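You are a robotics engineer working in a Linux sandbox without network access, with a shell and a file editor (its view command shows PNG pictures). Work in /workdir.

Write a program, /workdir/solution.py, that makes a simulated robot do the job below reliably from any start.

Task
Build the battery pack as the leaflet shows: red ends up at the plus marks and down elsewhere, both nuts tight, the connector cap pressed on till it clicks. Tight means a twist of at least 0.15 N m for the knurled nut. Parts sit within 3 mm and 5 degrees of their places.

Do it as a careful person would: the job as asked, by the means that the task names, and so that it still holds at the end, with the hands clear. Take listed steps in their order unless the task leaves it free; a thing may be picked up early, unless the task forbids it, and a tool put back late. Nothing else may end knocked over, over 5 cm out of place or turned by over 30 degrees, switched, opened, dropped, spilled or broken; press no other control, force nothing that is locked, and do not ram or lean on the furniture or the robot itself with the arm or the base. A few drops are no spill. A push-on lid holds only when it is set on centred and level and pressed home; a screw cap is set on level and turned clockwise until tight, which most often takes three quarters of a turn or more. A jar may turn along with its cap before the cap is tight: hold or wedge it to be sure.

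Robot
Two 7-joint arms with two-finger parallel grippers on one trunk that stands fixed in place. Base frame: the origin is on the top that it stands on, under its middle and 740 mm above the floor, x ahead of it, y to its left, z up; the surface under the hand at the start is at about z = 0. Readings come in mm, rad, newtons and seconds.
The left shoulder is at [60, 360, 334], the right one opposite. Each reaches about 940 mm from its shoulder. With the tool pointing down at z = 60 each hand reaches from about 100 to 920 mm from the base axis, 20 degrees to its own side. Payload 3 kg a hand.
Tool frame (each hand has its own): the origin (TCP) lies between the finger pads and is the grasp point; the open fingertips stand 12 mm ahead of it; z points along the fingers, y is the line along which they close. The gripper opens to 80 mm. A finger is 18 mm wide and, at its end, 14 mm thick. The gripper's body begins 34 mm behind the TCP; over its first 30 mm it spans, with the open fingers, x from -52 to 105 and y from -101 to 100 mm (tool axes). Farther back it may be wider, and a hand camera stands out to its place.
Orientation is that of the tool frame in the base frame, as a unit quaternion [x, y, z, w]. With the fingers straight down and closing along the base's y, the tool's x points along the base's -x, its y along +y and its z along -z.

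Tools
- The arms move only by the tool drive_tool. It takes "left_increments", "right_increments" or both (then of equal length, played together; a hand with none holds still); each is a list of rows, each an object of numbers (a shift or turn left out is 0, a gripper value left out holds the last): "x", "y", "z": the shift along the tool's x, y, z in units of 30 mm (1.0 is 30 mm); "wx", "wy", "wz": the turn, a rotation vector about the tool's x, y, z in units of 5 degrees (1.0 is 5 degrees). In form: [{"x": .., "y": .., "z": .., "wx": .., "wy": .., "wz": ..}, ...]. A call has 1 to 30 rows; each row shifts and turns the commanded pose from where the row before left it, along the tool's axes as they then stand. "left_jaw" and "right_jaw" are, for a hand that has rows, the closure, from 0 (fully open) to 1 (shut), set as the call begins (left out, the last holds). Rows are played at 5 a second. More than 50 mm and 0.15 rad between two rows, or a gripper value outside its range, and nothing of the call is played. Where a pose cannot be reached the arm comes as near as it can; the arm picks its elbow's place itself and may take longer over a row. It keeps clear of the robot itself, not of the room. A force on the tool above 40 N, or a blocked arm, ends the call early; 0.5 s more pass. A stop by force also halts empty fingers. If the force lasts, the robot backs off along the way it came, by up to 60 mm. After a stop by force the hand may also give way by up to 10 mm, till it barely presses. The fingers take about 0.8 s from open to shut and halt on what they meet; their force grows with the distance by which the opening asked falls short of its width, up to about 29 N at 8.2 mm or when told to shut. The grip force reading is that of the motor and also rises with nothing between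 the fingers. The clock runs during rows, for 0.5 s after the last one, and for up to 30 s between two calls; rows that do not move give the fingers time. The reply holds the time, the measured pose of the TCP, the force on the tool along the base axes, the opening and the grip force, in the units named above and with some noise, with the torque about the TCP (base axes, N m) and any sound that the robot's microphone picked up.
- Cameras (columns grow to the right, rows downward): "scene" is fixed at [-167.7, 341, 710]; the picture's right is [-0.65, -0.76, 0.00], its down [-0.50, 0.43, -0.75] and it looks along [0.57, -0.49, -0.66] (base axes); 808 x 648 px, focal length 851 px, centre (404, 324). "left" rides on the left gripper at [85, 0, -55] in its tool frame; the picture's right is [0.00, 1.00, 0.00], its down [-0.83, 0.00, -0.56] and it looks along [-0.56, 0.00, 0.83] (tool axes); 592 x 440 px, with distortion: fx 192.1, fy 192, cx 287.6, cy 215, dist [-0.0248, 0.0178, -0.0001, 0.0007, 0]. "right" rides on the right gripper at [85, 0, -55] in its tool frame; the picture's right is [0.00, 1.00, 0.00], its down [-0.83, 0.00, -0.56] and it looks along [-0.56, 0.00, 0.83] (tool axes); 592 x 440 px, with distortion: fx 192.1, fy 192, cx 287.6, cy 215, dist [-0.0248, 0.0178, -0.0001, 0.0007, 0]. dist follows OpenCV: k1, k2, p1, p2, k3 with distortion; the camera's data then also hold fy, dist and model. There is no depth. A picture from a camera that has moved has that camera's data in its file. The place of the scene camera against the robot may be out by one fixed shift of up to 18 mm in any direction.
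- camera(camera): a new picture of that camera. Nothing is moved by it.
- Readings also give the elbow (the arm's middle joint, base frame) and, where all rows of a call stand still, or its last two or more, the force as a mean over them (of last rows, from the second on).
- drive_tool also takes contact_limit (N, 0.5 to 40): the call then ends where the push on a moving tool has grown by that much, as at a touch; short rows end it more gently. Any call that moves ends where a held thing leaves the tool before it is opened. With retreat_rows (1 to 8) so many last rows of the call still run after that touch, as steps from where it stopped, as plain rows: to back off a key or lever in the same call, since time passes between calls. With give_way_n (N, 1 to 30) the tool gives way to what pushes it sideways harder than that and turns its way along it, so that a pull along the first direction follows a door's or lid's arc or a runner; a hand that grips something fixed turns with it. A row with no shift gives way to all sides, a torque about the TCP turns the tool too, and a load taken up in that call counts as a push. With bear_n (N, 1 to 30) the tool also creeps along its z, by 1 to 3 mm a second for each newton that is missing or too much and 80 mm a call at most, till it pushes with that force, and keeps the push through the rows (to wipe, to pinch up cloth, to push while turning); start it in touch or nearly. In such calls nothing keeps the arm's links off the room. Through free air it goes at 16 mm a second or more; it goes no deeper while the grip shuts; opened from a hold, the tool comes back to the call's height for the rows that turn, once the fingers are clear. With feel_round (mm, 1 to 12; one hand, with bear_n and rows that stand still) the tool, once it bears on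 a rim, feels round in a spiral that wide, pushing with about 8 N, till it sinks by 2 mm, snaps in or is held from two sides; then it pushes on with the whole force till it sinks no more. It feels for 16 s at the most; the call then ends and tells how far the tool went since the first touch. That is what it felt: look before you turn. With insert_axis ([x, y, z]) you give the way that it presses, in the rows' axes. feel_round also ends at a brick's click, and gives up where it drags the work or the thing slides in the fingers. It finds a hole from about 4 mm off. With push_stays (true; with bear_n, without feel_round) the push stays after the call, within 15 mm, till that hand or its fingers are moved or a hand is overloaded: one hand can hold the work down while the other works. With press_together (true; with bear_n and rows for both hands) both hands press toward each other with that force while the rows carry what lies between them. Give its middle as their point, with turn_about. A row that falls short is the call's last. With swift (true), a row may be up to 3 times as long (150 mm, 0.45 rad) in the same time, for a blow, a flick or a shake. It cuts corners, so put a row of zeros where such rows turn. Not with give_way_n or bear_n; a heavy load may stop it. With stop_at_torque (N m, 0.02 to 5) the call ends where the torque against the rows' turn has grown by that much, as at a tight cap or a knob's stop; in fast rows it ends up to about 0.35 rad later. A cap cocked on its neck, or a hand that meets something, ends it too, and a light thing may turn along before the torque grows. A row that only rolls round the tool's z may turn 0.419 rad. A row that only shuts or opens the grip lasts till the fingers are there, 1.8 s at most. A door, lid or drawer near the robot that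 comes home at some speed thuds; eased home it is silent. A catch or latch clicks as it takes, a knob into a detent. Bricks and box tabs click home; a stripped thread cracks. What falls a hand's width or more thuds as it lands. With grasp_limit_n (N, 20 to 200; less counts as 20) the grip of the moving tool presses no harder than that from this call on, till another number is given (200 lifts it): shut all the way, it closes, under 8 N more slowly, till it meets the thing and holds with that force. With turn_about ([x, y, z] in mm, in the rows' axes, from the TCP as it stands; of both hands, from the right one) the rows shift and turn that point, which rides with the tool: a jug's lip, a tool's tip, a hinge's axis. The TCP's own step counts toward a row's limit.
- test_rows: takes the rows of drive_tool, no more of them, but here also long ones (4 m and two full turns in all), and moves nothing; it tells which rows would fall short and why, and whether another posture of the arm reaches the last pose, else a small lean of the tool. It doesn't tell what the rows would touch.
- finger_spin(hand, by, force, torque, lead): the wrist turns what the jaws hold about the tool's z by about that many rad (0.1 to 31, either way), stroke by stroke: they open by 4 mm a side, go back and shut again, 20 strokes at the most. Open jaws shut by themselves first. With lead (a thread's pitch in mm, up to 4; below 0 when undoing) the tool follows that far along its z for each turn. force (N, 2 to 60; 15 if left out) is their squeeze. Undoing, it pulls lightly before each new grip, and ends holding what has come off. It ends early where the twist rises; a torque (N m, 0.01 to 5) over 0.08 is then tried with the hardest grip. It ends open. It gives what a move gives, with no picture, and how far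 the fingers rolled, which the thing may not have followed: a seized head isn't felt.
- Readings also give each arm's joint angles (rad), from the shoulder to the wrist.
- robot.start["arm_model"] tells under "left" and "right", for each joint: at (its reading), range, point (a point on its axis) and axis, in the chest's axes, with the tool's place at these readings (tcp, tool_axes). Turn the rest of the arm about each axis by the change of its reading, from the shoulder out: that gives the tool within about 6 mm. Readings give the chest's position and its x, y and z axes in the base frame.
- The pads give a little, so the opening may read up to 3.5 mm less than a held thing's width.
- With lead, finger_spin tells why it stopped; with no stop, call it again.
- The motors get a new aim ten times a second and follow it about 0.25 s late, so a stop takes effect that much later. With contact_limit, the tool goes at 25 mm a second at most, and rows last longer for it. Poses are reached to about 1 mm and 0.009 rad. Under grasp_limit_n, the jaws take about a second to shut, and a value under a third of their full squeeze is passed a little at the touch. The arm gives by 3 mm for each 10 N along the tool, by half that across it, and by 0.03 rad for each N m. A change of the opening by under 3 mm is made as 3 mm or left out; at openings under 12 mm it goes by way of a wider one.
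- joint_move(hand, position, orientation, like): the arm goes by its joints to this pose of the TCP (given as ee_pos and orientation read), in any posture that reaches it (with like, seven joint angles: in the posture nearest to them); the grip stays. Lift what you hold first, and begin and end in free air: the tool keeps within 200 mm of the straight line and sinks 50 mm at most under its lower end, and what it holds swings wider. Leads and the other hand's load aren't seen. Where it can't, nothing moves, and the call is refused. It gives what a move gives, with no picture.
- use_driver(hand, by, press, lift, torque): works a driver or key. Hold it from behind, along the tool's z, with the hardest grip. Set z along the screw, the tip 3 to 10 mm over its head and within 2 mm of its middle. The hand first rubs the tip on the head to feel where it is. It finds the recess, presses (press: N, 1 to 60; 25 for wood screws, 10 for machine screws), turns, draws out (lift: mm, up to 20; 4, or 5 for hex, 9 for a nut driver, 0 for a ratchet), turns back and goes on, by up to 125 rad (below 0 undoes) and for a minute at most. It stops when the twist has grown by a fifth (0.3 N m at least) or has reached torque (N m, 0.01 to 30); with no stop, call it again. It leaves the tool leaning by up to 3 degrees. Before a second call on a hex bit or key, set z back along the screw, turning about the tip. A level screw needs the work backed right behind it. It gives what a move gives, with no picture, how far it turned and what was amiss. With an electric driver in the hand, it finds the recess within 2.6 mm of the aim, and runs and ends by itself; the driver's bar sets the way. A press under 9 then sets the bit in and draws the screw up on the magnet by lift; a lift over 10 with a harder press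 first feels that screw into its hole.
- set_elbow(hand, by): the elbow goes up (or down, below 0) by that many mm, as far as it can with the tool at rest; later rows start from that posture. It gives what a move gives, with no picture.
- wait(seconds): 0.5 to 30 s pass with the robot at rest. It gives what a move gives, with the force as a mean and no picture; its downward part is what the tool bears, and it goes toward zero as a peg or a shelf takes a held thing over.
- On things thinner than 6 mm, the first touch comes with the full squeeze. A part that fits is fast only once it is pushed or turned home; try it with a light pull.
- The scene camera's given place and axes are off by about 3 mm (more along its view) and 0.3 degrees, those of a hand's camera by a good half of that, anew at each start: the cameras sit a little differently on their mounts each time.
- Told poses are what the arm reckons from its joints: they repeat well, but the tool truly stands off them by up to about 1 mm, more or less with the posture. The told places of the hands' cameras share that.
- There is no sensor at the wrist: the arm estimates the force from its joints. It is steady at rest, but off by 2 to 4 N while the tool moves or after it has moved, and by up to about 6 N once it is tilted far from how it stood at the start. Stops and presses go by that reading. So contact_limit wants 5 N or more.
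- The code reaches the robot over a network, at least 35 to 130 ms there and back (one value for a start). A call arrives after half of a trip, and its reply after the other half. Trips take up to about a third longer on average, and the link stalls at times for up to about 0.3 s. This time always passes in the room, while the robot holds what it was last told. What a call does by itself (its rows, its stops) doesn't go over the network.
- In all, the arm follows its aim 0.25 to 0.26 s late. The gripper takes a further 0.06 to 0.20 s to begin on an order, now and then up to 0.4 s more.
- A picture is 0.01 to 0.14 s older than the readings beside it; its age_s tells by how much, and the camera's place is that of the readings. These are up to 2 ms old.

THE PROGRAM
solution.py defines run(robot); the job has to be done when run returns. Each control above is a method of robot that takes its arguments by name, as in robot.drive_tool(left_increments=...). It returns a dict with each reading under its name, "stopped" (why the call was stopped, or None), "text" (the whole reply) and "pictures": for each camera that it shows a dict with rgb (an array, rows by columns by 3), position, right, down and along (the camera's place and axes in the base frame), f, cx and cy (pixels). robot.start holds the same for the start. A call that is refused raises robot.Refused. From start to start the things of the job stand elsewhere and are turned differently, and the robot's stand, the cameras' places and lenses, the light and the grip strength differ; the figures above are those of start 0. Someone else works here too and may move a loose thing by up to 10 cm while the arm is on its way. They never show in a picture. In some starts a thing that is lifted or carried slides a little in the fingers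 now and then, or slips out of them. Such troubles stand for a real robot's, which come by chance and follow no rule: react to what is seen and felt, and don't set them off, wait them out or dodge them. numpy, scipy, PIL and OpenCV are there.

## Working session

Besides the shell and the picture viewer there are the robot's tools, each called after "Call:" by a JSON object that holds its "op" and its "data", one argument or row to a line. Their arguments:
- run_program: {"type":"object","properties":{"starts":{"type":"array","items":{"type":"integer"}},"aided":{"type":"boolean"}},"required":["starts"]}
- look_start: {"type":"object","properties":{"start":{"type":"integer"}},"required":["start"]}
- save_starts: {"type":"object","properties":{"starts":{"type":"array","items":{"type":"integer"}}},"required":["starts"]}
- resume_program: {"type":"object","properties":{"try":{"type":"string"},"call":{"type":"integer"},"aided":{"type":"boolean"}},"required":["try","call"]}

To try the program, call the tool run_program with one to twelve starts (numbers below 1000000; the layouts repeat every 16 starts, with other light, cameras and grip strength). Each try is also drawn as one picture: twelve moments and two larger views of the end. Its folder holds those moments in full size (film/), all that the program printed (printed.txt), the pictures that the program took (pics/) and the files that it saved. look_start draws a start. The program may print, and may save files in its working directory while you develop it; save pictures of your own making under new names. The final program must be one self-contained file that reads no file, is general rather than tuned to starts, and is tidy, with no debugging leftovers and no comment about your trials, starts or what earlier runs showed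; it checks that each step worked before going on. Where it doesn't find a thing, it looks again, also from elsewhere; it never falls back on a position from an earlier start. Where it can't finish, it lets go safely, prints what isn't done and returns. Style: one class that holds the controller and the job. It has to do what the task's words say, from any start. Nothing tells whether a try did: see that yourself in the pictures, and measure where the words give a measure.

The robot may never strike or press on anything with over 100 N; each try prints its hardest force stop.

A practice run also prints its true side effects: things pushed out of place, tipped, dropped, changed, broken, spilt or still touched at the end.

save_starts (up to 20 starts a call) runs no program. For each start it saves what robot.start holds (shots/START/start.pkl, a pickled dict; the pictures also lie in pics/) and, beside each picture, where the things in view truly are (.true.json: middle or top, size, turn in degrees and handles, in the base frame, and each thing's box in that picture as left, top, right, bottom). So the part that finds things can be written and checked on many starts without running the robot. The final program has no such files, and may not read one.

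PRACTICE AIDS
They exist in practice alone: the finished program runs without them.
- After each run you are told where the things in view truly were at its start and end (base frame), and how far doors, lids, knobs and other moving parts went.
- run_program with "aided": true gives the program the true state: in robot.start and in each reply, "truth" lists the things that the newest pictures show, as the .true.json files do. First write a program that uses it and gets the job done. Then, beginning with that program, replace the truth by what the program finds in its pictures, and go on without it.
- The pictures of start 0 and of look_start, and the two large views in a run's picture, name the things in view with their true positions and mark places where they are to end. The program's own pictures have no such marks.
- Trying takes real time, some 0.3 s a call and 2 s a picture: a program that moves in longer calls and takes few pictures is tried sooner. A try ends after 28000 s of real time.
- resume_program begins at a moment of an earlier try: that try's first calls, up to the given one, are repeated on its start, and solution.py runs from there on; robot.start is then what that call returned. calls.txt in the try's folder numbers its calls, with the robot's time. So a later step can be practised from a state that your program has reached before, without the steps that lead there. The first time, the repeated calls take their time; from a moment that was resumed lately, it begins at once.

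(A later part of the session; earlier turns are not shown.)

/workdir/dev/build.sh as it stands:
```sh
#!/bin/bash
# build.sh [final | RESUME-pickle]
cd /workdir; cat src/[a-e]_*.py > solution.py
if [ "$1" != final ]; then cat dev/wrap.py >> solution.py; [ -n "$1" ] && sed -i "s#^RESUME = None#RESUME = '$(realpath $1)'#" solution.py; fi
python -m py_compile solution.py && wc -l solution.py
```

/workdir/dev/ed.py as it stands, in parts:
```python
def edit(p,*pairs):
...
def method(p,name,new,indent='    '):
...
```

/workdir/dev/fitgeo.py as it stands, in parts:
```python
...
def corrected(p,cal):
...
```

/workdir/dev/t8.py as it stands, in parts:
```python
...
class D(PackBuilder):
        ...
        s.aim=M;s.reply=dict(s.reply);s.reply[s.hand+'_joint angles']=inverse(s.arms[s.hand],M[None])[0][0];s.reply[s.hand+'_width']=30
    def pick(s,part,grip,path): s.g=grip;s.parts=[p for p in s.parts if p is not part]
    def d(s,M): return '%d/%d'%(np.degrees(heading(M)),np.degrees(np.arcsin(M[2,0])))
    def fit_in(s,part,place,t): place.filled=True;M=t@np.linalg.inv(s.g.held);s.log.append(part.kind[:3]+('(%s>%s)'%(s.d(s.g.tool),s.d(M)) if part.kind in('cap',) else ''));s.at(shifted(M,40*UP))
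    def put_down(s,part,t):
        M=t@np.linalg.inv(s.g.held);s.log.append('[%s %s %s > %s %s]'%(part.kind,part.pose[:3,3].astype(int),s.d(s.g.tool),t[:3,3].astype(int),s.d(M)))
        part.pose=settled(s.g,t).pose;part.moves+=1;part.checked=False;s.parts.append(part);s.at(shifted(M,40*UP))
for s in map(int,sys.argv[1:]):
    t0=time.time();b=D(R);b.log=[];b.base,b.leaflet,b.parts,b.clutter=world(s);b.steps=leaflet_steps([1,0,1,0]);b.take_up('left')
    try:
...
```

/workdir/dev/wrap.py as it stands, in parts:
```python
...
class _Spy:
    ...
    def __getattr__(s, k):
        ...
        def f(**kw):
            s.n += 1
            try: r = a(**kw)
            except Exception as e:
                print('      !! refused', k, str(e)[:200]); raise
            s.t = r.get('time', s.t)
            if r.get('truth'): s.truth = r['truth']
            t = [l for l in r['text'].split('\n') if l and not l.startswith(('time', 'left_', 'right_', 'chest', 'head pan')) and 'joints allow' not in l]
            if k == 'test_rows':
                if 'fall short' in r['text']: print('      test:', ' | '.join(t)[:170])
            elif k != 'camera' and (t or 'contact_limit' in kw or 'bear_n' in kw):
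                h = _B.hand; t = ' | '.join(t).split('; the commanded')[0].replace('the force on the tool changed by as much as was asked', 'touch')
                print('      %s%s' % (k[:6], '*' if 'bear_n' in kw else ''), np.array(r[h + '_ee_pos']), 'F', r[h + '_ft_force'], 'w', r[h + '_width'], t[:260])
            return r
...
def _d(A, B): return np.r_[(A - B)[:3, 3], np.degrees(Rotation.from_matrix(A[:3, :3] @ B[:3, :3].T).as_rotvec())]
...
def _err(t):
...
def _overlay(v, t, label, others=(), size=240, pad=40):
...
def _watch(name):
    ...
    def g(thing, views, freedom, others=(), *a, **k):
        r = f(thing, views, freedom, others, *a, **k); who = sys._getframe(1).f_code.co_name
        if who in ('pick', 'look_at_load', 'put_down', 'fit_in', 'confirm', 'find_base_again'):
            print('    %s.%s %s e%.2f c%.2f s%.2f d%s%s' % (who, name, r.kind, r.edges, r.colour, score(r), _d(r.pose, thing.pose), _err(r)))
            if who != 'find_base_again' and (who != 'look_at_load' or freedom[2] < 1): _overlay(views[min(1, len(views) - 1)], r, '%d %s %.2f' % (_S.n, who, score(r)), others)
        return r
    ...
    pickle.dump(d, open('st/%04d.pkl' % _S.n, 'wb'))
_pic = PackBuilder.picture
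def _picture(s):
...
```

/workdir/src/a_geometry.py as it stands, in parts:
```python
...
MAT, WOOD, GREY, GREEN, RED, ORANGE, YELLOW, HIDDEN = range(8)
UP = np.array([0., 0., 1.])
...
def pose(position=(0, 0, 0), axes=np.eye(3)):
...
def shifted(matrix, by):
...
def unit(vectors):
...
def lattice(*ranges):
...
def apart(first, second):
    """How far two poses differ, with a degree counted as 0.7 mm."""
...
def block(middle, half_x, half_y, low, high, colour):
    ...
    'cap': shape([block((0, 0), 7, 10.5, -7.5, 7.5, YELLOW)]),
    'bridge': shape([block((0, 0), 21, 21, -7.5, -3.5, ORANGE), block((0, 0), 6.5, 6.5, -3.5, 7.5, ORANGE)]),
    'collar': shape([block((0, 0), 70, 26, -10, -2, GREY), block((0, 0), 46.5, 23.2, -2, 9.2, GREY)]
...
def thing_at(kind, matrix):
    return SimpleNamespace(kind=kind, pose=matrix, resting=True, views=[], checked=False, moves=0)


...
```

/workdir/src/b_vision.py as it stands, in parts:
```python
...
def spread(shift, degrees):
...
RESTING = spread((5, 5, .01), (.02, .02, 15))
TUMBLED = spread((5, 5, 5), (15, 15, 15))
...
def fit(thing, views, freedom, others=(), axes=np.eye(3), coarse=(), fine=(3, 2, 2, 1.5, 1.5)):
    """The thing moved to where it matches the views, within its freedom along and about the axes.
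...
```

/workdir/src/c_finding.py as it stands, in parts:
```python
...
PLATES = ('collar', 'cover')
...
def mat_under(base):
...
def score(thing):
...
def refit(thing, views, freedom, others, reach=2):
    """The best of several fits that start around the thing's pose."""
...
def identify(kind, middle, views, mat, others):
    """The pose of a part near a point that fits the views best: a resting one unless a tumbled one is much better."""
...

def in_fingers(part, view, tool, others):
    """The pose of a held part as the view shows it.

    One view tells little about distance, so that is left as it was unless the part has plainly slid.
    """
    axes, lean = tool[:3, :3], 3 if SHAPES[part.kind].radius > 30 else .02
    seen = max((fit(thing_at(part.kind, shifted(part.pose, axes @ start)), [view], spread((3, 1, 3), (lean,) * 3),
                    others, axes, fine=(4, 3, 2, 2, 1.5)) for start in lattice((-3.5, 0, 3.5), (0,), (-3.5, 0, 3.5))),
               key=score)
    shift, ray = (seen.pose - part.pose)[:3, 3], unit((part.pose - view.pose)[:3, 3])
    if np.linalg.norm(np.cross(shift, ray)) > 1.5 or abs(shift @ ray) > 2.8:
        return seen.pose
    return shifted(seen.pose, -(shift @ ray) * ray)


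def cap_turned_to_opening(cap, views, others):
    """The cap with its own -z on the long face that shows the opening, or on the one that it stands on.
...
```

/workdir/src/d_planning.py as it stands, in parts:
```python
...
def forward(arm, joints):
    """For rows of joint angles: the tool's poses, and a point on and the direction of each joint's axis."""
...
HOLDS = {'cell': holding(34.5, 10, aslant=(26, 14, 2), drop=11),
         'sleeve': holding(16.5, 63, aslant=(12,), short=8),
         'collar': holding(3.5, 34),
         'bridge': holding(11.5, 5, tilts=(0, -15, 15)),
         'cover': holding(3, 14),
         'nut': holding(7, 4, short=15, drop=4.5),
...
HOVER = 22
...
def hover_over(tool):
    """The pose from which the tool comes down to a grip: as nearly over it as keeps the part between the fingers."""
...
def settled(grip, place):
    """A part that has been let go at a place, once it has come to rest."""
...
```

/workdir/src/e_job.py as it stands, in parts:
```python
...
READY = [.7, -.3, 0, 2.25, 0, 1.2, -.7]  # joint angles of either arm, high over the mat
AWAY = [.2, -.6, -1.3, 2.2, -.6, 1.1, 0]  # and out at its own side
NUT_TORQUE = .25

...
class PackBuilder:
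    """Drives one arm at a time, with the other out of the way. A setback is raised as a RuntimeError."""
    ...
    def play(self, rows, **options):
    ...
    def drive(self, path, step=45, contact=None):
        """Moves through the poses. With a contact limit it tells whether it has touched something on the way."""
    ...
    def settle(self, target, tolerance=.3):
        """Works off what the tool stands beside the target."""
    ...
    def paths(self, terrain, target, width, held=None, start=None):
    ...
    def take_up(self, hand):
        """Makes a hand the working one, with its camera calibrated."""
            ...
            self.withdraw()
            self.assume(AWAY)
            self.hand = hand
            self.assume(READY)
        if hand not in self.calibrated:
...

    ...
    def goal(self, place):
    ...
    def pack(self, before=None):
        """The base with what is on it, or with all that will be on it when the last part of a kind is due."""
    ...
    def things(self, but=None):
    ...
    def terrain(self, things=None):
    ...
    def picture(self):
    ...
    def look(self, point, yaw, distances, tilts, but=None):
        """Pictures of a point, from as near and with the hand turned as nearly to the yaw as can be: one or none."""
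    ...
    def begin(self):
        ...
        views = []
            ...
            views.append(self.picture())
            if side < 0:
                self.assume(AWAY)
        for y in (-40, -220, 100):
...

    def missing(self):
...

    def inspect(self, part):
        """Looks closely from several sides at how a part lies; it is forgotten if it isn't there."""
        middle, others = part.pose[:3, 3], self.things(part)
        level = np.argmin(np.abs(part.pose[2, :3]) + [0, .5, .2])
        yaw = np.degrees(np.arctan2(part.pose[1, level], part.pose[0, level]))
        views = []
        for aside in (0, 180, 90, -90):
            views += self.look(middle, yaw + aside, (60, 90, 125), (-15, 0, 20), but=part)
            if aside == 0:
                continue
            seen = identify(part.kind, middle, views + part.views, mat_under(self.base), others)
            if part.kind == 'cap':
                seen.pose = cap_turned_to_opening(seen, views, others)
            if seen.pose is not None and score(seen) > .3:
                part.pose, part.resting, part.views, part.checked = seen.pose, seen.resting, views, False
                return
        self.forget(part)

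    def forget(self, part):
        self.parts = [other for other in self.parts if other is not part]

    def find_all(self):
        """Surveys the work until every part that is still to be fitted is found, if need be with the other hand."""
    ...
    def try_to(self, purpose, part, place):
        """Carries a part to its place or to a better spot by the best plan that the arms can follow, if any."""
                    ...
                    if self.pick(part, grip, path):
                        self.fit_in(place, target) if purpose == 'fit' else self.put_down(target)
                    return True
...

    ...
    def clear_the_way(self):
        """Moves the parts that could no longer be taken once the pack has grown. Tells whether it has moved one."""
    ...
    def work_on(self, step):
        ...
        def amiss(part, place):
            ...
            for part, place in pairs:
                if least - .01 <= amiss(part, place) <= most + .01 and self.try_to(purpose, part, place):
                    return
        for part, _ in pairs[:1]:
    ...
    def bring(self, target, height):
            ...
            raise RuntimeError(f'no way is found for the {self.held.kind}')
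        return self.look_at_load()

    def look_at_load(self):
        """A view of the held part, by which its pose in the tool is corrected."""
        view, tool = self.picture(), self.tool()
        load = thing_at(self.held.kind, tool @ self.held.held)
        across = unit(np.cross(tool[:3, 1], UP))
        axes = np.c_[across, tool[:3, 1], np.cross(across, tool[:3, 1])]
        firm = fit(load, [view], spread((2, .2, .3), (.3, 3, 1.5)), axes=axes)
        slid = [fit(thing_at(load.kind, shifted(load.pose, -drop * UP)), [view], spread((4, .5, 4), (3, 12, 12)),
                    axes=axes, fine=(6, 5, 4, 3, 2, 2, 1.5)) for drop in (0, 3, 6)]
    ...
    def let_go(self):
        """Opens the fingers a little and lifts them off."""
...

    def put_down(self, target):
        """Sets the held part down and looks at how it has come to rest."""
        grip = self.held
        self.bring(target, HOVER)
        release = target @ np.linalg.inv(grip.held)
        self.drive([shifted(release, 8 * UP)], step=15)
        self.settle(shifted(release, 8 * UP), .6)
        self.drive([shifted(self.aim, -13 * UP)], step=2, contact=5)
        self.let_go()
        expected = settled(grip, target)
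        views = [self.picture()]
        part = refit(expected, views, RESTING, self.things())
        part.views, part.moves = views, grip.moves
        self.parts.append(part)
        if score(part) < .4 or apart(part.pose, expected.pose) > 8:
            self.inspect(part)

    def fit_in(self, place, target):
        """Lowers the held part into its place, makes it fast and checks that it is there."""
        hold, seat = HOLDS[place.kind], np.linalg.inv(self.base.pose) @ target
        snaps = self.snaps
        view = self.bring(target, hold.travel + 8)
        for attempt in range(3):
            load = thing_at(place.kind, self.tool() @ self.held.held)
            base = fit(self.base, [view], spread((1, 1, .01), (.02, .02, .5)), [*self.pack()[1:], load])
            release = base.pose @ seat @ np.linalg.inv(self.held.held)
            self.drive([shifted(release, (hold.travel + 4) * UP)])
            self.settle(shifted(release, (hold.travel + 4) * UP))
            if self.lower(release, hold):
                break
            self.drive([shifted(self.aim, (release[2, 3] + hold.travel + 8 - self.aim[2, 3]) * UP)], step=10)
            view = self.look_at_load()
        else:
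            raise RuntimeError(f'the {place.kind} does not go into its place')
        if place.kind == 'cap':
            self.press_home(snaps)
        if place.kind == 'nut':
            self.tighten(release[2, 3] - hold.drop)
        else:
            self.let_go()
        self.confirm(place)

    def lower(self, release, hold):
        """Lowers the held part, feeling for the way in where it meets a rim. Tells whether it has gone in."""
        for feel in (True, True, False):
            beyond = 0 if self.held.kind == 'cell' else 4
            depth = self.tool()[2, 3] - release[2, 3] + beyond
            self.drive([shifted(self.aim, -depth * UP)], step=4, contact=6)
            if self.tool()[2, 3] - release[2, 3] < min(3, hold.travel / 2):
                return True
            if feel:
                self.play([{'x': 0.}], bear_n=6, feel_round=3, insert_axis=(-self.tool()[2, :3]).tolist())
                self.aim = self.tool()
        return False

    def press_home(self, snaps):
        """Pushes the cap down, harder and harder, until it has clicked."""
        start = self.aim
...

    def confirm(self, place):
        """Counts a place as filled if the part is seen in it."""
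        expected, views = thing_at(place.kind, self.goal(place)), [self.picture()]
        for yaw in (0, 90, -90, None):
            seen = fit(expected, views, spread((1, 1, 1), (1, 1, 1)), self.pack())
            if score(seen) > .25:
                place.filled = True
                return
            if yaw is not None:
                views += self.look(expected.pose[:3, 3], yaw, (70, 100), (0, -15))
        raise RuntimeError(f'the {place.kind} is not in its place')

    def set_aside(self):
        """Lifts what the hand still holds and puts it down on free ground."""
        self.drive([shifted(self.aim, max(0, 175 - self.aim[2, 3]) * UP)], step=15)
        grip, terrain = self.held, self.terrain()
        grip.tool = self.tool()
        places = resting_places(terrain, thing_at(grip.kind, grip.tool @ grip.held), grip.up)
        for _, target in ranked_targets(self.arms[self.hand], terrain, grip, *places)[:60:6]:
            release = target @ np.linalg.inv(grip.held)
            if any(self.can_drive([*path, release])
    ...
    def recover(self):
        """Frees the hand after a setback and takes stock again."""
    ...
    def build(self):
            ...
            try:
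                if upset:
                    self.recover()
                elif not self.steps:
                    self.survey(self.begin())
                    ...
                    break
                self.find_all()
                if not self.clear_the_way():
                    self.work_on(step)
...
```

View /workdir/v/a.png

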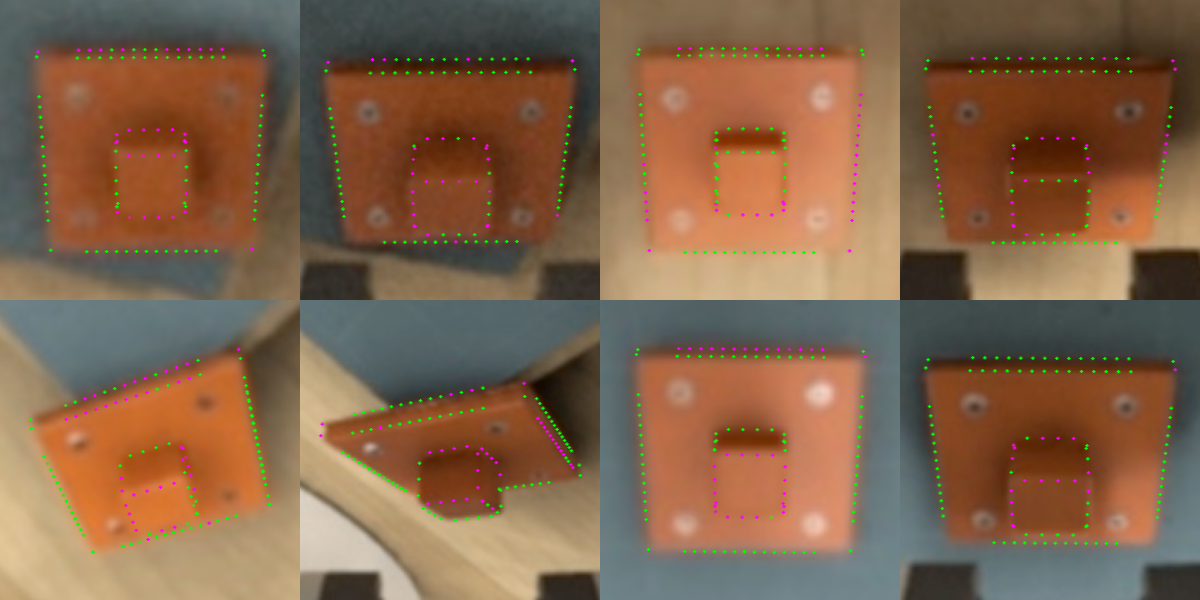

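```bash
cd /workdir/dev; python - <<'E'
from ed import *
edit('a_geometry.py',("block((0, 0), 21, 21, -7.5, -3.5, ORANGE), block((0, 0), 6.5, 6.5, -3.5, 7.5, ORANGE)","block((0, 0), 20.8, 20.8, -7.5, -3.4, ORANGE), block((0, 0), 6.7, 6.7, -3.4, 7.2, ORANGE)"),
("views=[], checked=False, moves=0)","views=[], checked=False, unclear=False, moves=0)"))
method('c_finding.py','in_fingers','''
def in_fingers(part, view, tool, others):
    """A held part as the view shows it. One view tells little about distance, so that stays unless it has slid."""
    axes, ray = tool[:3, :3], unit((part.pose - view.pose)[:3, 3])
    lean = (3 if part.kind in PLATES else .02,) * 3
    firm = fit(part, [view], spread((3, 1, .02), lean), others, np.c_[np.cross(axes[:, 1], ray), axes[:, 1], ray])
    slid = max((fit(thing_at(part.kind, shifted(part.pose, axes @ start)), [view], spread((3, 1, 3), lean), others, axes)
                for start in lattice((-3, 0, 3), (0,), (-3, 0, 3, 6))), key=score)
    return slid if score(slid) > 1.25 * score(firm) + .02 else firm
''','')
method('e_job.py','assume','''
    def assume(self, *postures):
        """Takes the arm by its joints through the postures."""
        for joints in postures:
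            target = forward(self.arms[self.hand], np.array([joints]))[0][0]
            self.reply = self.robot.joint_move(hand=self.hand, position=target[:3, 3].tolist(), like=joints,
                                               orientation=Rotation.from_matrix(target[:3, :3]).as_quat().tolist())
            self.aim = self.tool()
''')
method('e_job.py','bring','''
    def bring(self, target):
        """Carries the held part to high over a target and takes a view of it there."""
        release = target @ np.linalg.inv(self.held.held)
        path = next(filter(self.can_drive, self.paths(self.terrain(), shifted(release, UP * HOVER), self.held.width,
                                                      self.held)), None)
        if not path:
            raise RuntimeError(f'no way is found for the {self.held.kind}')
        self.drive(path[:-1])
        return self.look_at_load()
''')
method('e_job.py','look_at_load','''
    def look_at_load(self):
        """A view of the held part, by which its pose in the tool is corrected."""
        view, tool = self.picture(), self.tool()
        load = in_fingers(thing_at(self.held.kind, tool @ self.held.held), view, tool, self.pack())
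        self.held.held = np.linalg.inv(tool) @ load.pose
        return view
''')
method('e_job.py','put_down','''
    def put_down(self, target):
        """Sets the held part down and looks at how it has come to rest."""
        grip = self.held
        self.bring(target)
        over = shifted(target @ np.linalg.inv(grip.held), 10 * UP)
        self.drive([over], step=30)
        self.settle(over, .6)
        self.drive([shifted(self.aim, -16 * UP)], step=2, contact=5)
        self.let_go()
        expected = settled(grip, target)
        views = [self.picture()]
        part = refit(expected, views, RESTING, self.things())
        part.views, part.moves = views, grip.moves
        self.parts.append(part)
        if part.kind == 'cap' or score(part) < .4 or apart(part.pose, expected.pose) > 8:
            self.inspect(part)
''')
method('e_job.py','fit_in','''
    def fit_in(self, place, target):
        """Lowers the held part into its place, makes it fast and checks that it is there."""
        hold, seat = HOLDS[place.kind], np.linalg.inv(self.base.pose) @ target
        snaps = self.snaps
        view, high = self.bring(target), self.aim
        for _ in range(3):
            load = thing_at(place.kind, self.tool() @ self.held.held)
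            base = fit(self.base, [view], spread((1, 1, .01), (.02, .02, .5)), [*self.pack()[1:], load])
            release = (base if score(base) > .3 else self.base).pose @ seat @ np.linalg.inv(self.held.held)
            over = shifted(release, (hold.travel + 6) * UP)
            self.drive([over], step=25)
            self.settle(over)
            if self.lower(release, hold):
                break
            self.drive([shifted(self.aim, (high - self.aim)[2, 3] * UP)], step=15)
            view = self.look_at_load()
        else:
            raise RuntimeError(f'the {place.kind} does not go into its place')
        if place.kind == 'cap':
            self.press_home(snaps)
        if place.kind == 'nut':
            self.tighten()
        else:
            self.let_go()
        self.confirm(place)
''')
method('e_job.py','lower','''
    def lower(self, release, hold):
        """Lowers the held part, feeling for the way in where it meets a rim. Tells whether it has gone in."""
        def gap():
            return (self.tool() - release)[2, 3]

        for felt in range(3):
            self.drive([shifted(self.aim, -(gap() + 4 * (self.held.kind != 'cell')) * UP)], step=4, contact=6)
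            if gap() < (3 if felt else min(3, hold.travel / 3)):
                return True
            if felt < 2:
                self.play([{'x': 0.}], bear_n=6, feel_round=4, insert_axis=(-self.tool()[2, :3]).tolist())
                self.aim = self.tool()
        return False
''')
method('e_job.py','tighten','''
    def tighten(self):
        """Spins the nut down until it is tight, and lifts the fingers off."""
        self.held = None
        for _ in range(5):
            self.reply = self.robot.finger_spin(hand=self.hand, by=31, lead=.8, torque=NUT_TORQUE)
            if self.reply['stopped']:
                break
        tight, self.aim = 'torque asked' in str(self.reply['stopped']), self.tool()
        self.drive([hover_over(self.aim)], step=12)
        if not tight:
            raise RuntimeError('the nut has not become tight')
''')
method('e_job.py','confirm','''
    def confirm(self, place):
        """Counts a place as filled if the part is seen in it; one that sits askew is noted as still loose."""
        expected, views = thing_at(place.kind, self.goal(place)), [self.picture()]
        for yaw in (0, 90, -90, None):
            seen = fit(expected, views, spread((1, 1, .02), (.02, .02, .02)), self.pack())
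            if score(seen) > .3 and apart(seen.pose, expected.pose) < 2:
                place.filled = True
                return
            if yaw is not None:
                views += self.look(expected.pose[:3, 3], yaw, (70, 100), (0, -15))
        seen = max((refit(thing_at(place.kind, shifted(expected.pose, rise * UP)), views, TUMBLED, self.pack())
                    for rise in (0, 6, 12, 20)), key=score)
        place.filled = score(seen) > .2 and apart(seen.pose, expected.pose) < 3
        if not place.filled:
            if score(seen) > .3:
                seen.resting, seen.views = False, views
                self.parts.append(seen)
            raise RuntimeError(f'the {place.kind} is not in its place')
''')
method('e_job.py','inspect','''
    def inspect(self, part):
        """Looks closely from several sides at how a part lies; it is forgotten if it isn't there."""
        middle, others = part.pose[:3, 3], self.things(part)
        level = np.argmin(np.abs(part.pose[2, :3]) + [0, .5, .2])
        yaw = np.degrees(np.arctan2(part.pose[1, level], part.pose[0, level]))
        views = []
        for aside in (0, 180, 90, -90):
            views += self.look(middle, yaw + aside, (60, 90, 125), (-15, 0) if part.kind == 'cap' else (-15, 0, 20),
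                               but=part)
            if aside:
                seen = identify(part.kind, middle, views + part.views, mat_under(self.base), others)
                turned = cap_turned_to_opening(seen, views, others) if part.kind == 'cap' else seen.pose
                if score(seen) > .3 and turned is not None:
                    break
        part.unclear = turned is None
        part.pose, part.resting = seen.pose if part.unclear else turned, seen.resting
        part.views, part.checked = views, False
        if score(seen) <= .3:
            self.forget(part)
''')
edit('e_job.py',("            self.assume(AWAY)\n            self.hand = hand\n            self.assume(READY)","            self.assume(MIDWAY, AWAY)\n            self.hand = hand\n            self.assume(MIDWAY, READY)"),
("            if side < 0:\n                self.assume(AWAY)","            if side < 0:\n                self.assume(MIDWAY, AWAY)"),
("NUT_TORQUE =","MIDWAY = np.mean([READY, AWAY], axis=0).tolist()\nNUT_TORQUE ="),
("""                if least - .01 <= amiss(part, place) <= most + .01 and self.try_to(purpose, part, place):
                    return""","""                if (least - .01 <= amiss(part, place) <= most + .01 and (purpose == 'shift' or not part.unclear)
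                        and self.try_to(purpose, part, place)):
                    return"""),
("""                self.find_all()
                if not self.clear_the_way():""","""                if self.missing()[step[0].kind] or surveyed:
                    self.find_all()
                if not self.clear_the_way():"""),
("""                if upset:
                    self.recover()
""","""                surveyed = upset or not self.steps
                if upset:
                    self.recover()
"""))
s=open('wrap.py').read()
s=s.replace("if who in ('pick', 'look_at_load',","if who in ('pick', 'xx',").replace("_pic = PackBuilder.picture","""_inf = in_fingers
def in_fingers(part, view, tool, others):
    r = _inf(part, view, tool, others); print('    held %s s%.2f d%s%s' % (r.kind, score(r), _d(r.pose, part.pose), _err(r))); _overlay(view, r, '%d held %.2f' % (_S.n, score(r)), others); return r
_pic = PackBuilder.picture""").replace("and 'joints allow' not in l]","and 'joints allow' not in l and not l.startswith('stops so far')]")
open('wrap.py','w').write(s)
E
./build.sh; sed -i 's/def pick(s,part,grip,path): s.g=grip;s.parts=\[p for p in s.parts if p is not part\]/def pick(s,part,grip,path): s.g=grip;s.p=part;s.forget(part);return True/; s/def fit_in(s,part,place,t): /def fit_in(s,place,t): part=s.p;/; s/def put_down(s,part,t):/def put_down(s,t):\n        part=s.p/; s/^    t0=time.time();b=D/    t0=time.time();b=D/' t8.py dry.py; export OMP_NUM_THREADS=1; (python t8.py 0 2 4 6 > o1.txt 2>&1 &); python t8.py 10 13 7; sleep 20; cat o1.txt
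```

```text
1771 solution.py
10 23s <l> cel cel cel cel cel <r> cel cel cel sle [sleeve [191  -6   6] 178/-9 > [240 100  20] 104/-10] [sleeve [240 100  20] 104/-19 > [240 120  29] 179/62] sle [collar [ 421 -112   23] -92/34 > [ 420 -220   24] -90/35] col <l> bri bri cov <r> nut [nut [263 -15  20] 128/20 > [ 420 -240   21] 130/19] nut <l> [cap [193 -99   7] 15/0 > [ 240 -240   21] 14/0] [cap [ 240 -240   21] -75/-24 > [ 240 -220   23] 149/49] cap(149/29>-89/30)
13 25s <l> cel cel cel cel cel cel cel [cell [169 159   9] 179/44 > [240 140  46] 180/-45] <r> cel sle <l> sle col bri [cover [ 344 -272   25] -89/0 > [ 420 -260   17] -90/0] [cap [270 -80  21] 154/30 > [ 260 -240   21] 165/30] [nut [267 -37  21] 154/24 > [ 280 -300   21] 165/25] FAIL no bridge can be reached [('bridge', array([ 201., -334.,   18.]))]
7 15s <l> [cap [ 283 -116   21] -124/4 > [440 -20  21] -135/5] cel cel cel cel <r> cel cel cel [cell [500 -78  23] 0/-9 > [ 500 -380    8] 13/20] [cell [ 500 -380    8] -166/-29 > [ 480 -400   32] -136/60] cel sle <l> sle col bri bri cov nut nut cap(-45/35>-89/35)
0 28s <l> [bridge [ 197 -370    7] 165/-30 > [ 260 -280   21] -90/-30] cel cel cel cel cel cel cel [cell [514 140   9] 178/9 > [440 260   8] 15/9] <r> [cell [440 260   8] 15/-30 > [420 260  32] 150/59] cel <l> sle sle [collar [ 413 -304   23] -87/-5 > [ 420 -260   24] -90/-5] col bri [bridge [248 -74  21] 152/15 > [ 260 -240   21] 179/14] bri cov nut <r> [nut [195  85   9] 1/-24 > [240 100  22] -150/50] nut [cap [ 175 -173    7] 79/44 > [ 400 -280   22] 135/-29] [cap [ 400 -280   21] 135/39 > [ 400 -260   23] 135/-34] cap(-45/29>-89/30)
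2 25s <l> [cap [147 -52   7] 174/0 > [380  20  21] 29/0] cel <r> cel cel cel cel cel cel [cell [451 -83  22] 0/-12 > [360 140  22] 57/15] [cell [360 140  22] -122/-30 > [380 160  46] -152/60] cel sle [sleeve [347 273   6] -94/-24 > [360 300  15] -164/57] sle col bri <l> [bridge [ 189 -306   18] -133/-16 > [380 160  21] -105/-35] <r> bri <l> [cover [ 293 -222   24] -90/10 > [ 300 -360    3] 180/10] cov <r> nut [nut [214  19  20] 137/24 > [240 180  21] 167/25] nut [cap [380  20  21] 29/39 > [380 160  23] -165/-34] cap(14/29>89/30)
4 17s <l> cel cel cel cel cel cel cel [cell [501   5  23] 0/-12 > [420 220   8] -10/15] [cell [420 220   8] 169/-29 > [440 200  32] -160/59] cel sle sle col bri <r> bri <l> cov nut nut [cap [ 236 -138   21] -3/0 > [ 260 -300   21] -15/0] cap(75/29>-90/30)
```

```bash
cd /workdir; ls; ls runs | tail; wc -l src/*; cat dev/build.sh; cat dev/wrap.py
```

```text
__pycache__
dev
pics
runs
shots
solution.py
src
start0
v
015_start1
015_start2
015_start3
016_start0
017_start11
018_start11
019_start11
020_start11
021_start1
021_start3
  194 src/a_geometry.py
  220 src/b_vision.py
  325 src/c_finding.py
  352 src/d_planning.py
  588 src/e_job.py
 1679 total
#!/bin/bash
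# build.sh [final | RESUME-pickle]
cd /workdir; cat src/[a-e]_*.py > solution.py
if [ "$1" != final ]; then cat dev/wrap.py >> solution.py; [ -n "$1" ] && sed -i "s#^RESUME = None#RESUME = '$(realpath $1)'#" solution.py; fi
python -m py_compile solution.py && wc -l solution.py


# ================================================================ DEV WRAPPER
import sys, os, pickle, time, traceback, functools
np.set_printoptions(precision=1, suppress=True, linewidth=220)
RESUME = None
class _Spy:
    def __init__(s, r): s._r = r; s.n = 0; s.t = 0; s.truth = []; s.quiet = 0
    def __getattr__(s, k):
        a = getattr(s._r, k)
        if k not in ('drive_tool', 'camera', 'test_rows', 'joint_move', 'finger_spin', 'wait', 'set_elbow'): return a
        def f(**kw):
            s.n += 1
            try: r = a(**kw)
            except Exception as e:
                print('      !! refused', k, str(e)[:200]); raise
            s.t = r.get('time', s.t)
            if r.get('truth'): s.truth = r['truth']
            t = [l for l in r['text'].split('\n') if l and not l.startswith(('time', 'left_', 'right_', 'chest', 'head pan')) and 'joints allow' not in l and not l.startswith('stops so far')]
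            if k == 'test_rows':
                if 'fall short' in r['text']: print('      test:', ' | '.join(t)[:170])
            elif k != 'camera' and (t or 'contact_limit' in kw or 'bear_n' in kw):
                h = _B.hand; t = ' | '.join(t).split('; the commanded')[0].replace('the force on the tool changed by as much as was asked', 'touch')
                print('      %s%s' % (k[:6], '*' if 'bear_n' in kw else ''), np.array(r[h + '_ee_pos']), 'F', r[h + '_ft_force'], 'w', r[h + '_width'], t[:260])
            return r
        return f
def _tw(M): return np.r_[M[:3, 3], np.degrees(Rotation.from_matrix(M[:3, :3]).as_rotvec())]
def _d(A, B): return np.r_[(A - B)[:3, 3], np.degrees(Rotation.from_matrix(A[:3, :3] @ B[:3, :3].T).as_rotvec())]
def _hd(M): return '%s %d/%d' % (M[:3, 3], np.degrees(heading(M)), np.degrees(np.arcsin(np.clip(M[2, 0], -1, 1))))
def _err(t):
    c = [np.array(x['centre']) for x in _S.truth if x['name'].endswith(t.kind)]
    return ' true-est %s' % min((x - t.pose[:3, 3] for x in c), key=np.linalg.norm) if c else ''
def _desc(a):
    if isinstance(a, np.ndarray) and a.shape == (4, 4): return str(a[:3, 3])
    if hasattr(a, 'opening'): return 'grip(%s w%.0f o%d c%.1f)' % (_hd(a.tool), a.width, a.opening, a.cost)
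    if hasattr(a, 'kind'): return '%s%s' % (a.kind, a.pose[:3, 3]) + ('' if hasattr(a, 'filled') else ' up%s' % a.pose[2, :3])
    return str(a) if isinstance(a, (str, int, float)) else ''
_shots = []
def _overlay(v, t, label, others=(), size=240, pad=40):
    uv = project(v, carry(t.pose, SHAPES[t.kind].corners)); c = (uv.max(0) + uv.min(0)) / 2; s = size / ((uv.max(0) - uv.min(0)).max() + pad)
    M = np.array([[s, 0, size / 2 - s * c[0]], [0, s, size / 2 - s * c[1]]]); im = cv2.warpAffine(np.clip(v.image[:, :, ::-1], 0, 255).astype(np.uint8), M, (size, size), flags=cv2.INTER_CUBIC); im = (255 * (im / 255.) ** (1 / 1.3)).astype(np.uint8)
    P, D = visible_edges(v, t, others)
    if len(P):
        o, pl, _ = match_edges(v, P, D, 1.5)
        for u, k in zip(project(v, P), pl * np.exp(-(o / .9) ** 2)): cv2.circle(im, tuple(np.round((M @ np.r_[u, 1]) * 16).astype(int).tolist()), 16, (0, 255, 0) if k > .4 else (255, 0, 255), -1, cv2.LINE_AA, 4)
    cv2.putText(im, label, (3, 14), 0, .45, (255, 255, 255), 1, cv2.LINE_AA); os.makedirs('ov', exist_ok=True); cv2.imwrite('ov/%04d_%s.jpg' % (_S.n, label.split()[1]), im)
def _watch(name):
    f = globals()[name]
    def g(thing, views, freedom, others=(), *a, **k):
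        r = f(thing, views, freedom, others, *a, **k); who = sys._getframe(1).f_code.co_name
        if who in ('pick', 'xx', 'put_down', 'fit_in', 'confirm', 'find_base_again'):
            print('    %s.%s %s e%.2f c%.2f s%.2f d%s%s' % (who, name, r.kind, r.edges, r.colour, score(r), _d(r.pose, thing.pose), _err(r)))
            if who != 'find_base_again' and (who != 'look_at_load' or freedom[2] < 1): _overlay(views[min(1, len(views) - 1)], r, '%d %s %.2f' % (_S.n, who, score(r)), others)
        return r
    globals()[name] = g
def _trace(name):
    f = getattr(PackBuilder, name)
    def g(s, *a, **k):
        if name == 'clear_the_way': _save(s)
        else: print('[%d %.0fs cpu%.0f %s] %s' % (_S.n, _S.t, time.process_time(), s.hand, name), *map(_desc, a))
        r = f(s, *a, **k)
        if name in ('survey', 'inspect'):
            for p in (s.parts if name == 'survey' else a[:1]): print('     ', _desc(p), 'rest' if p.resting else 'TUMBLED', 's%.2f' % score(p) if hasattr(p, 'edges') else '')
            if name == 'survey': print('      base', _tw(s.base.pose), 'missing', {k: v for k, v in s.missing().items() if v}, 'clutter', len(s.clutter))
        return r
    setattr(PackBuilder, name, g)
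def _save(s):
    os.makedirs('st', exist_ok=True); d = {k: v for k, v in s.__dict__.items() if k not in ('robot', 'reply')}
    d['parts'] = [SimpleNamespace(**{**p.__dict__, 'views': [] if p.resting else p.views}) for p in s.parts]
    pickle.dump(d, open('st/%04d.pkl' % _S.n, 'wb'))
_inf = in_fingers
def in_fingers(part, view, tool, others):
    r = _inf(part, view, tool, others); print('    held %s s%.2f d%s%s' % (r.kind, score(r), _d(r.pose, part.pose), _err(r))); _overlay(view, r, '%d held %.2f' % (_S.n, score(r)), others); return r
_pic = PackBuilder.picture
def _picture(s):
    v = _pic(s); os.makedirs('vw', exist_ok=True)
    pickle.dump(dict(hand=v.hand, pose=v.pose, dist=v.dist, focal=v.focal, centre=v.centre, tool=s.tool(), width=s.reading('width'), held=s.held, colours=cv2.imencode('.png', v.colours)[1], image=cv2.imencode('.jpg', np.clip(v.image, 0, 255).astype(np.uint8), [1, 97])[1], truth=_S.truth), open('vw/%04d.pkl' % _S.n, 'wb'))
    return v
PackBuilder.picture = _picture
def run(robot):
    global _S, _B
    out = sys.stdout; sys.stdout = open('log.txt', 'w', buffering=1)
    _S = _Spy(robot)
    for n in ('fit', 'refit'): _watch(n)
    for n in 'begin survey inspect take_up pick fit_in put_down recover set_aside confirm tighten press_home look_at_base clear_the_way withdraw'.split(): _trace(n)
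    if RESUME:
        _B = PackBuilder.__new__(PackBuilder); _B.__dict__.update(pickle.load(open(RESUME, 'rb'))); _B.robot = _S; _S.n = int(RESUME[-8:-4]); _B.reply = _S.wait(seconds=.5)
    else: _B = PackBuilder(_S)
    try: _B.build()
    except Exception: traceback.print_exc(file=sys.stdout)
    sys.stdout.flush(); L = open('log.txt').read().split('\n')
    print('t=%.0f' % _S.t, *[l[:110] for l in L if l.startswith(('Setback', 'Not fit', 'The pack', 'Traceback'))][:8], sep=' / ', file=out)
```

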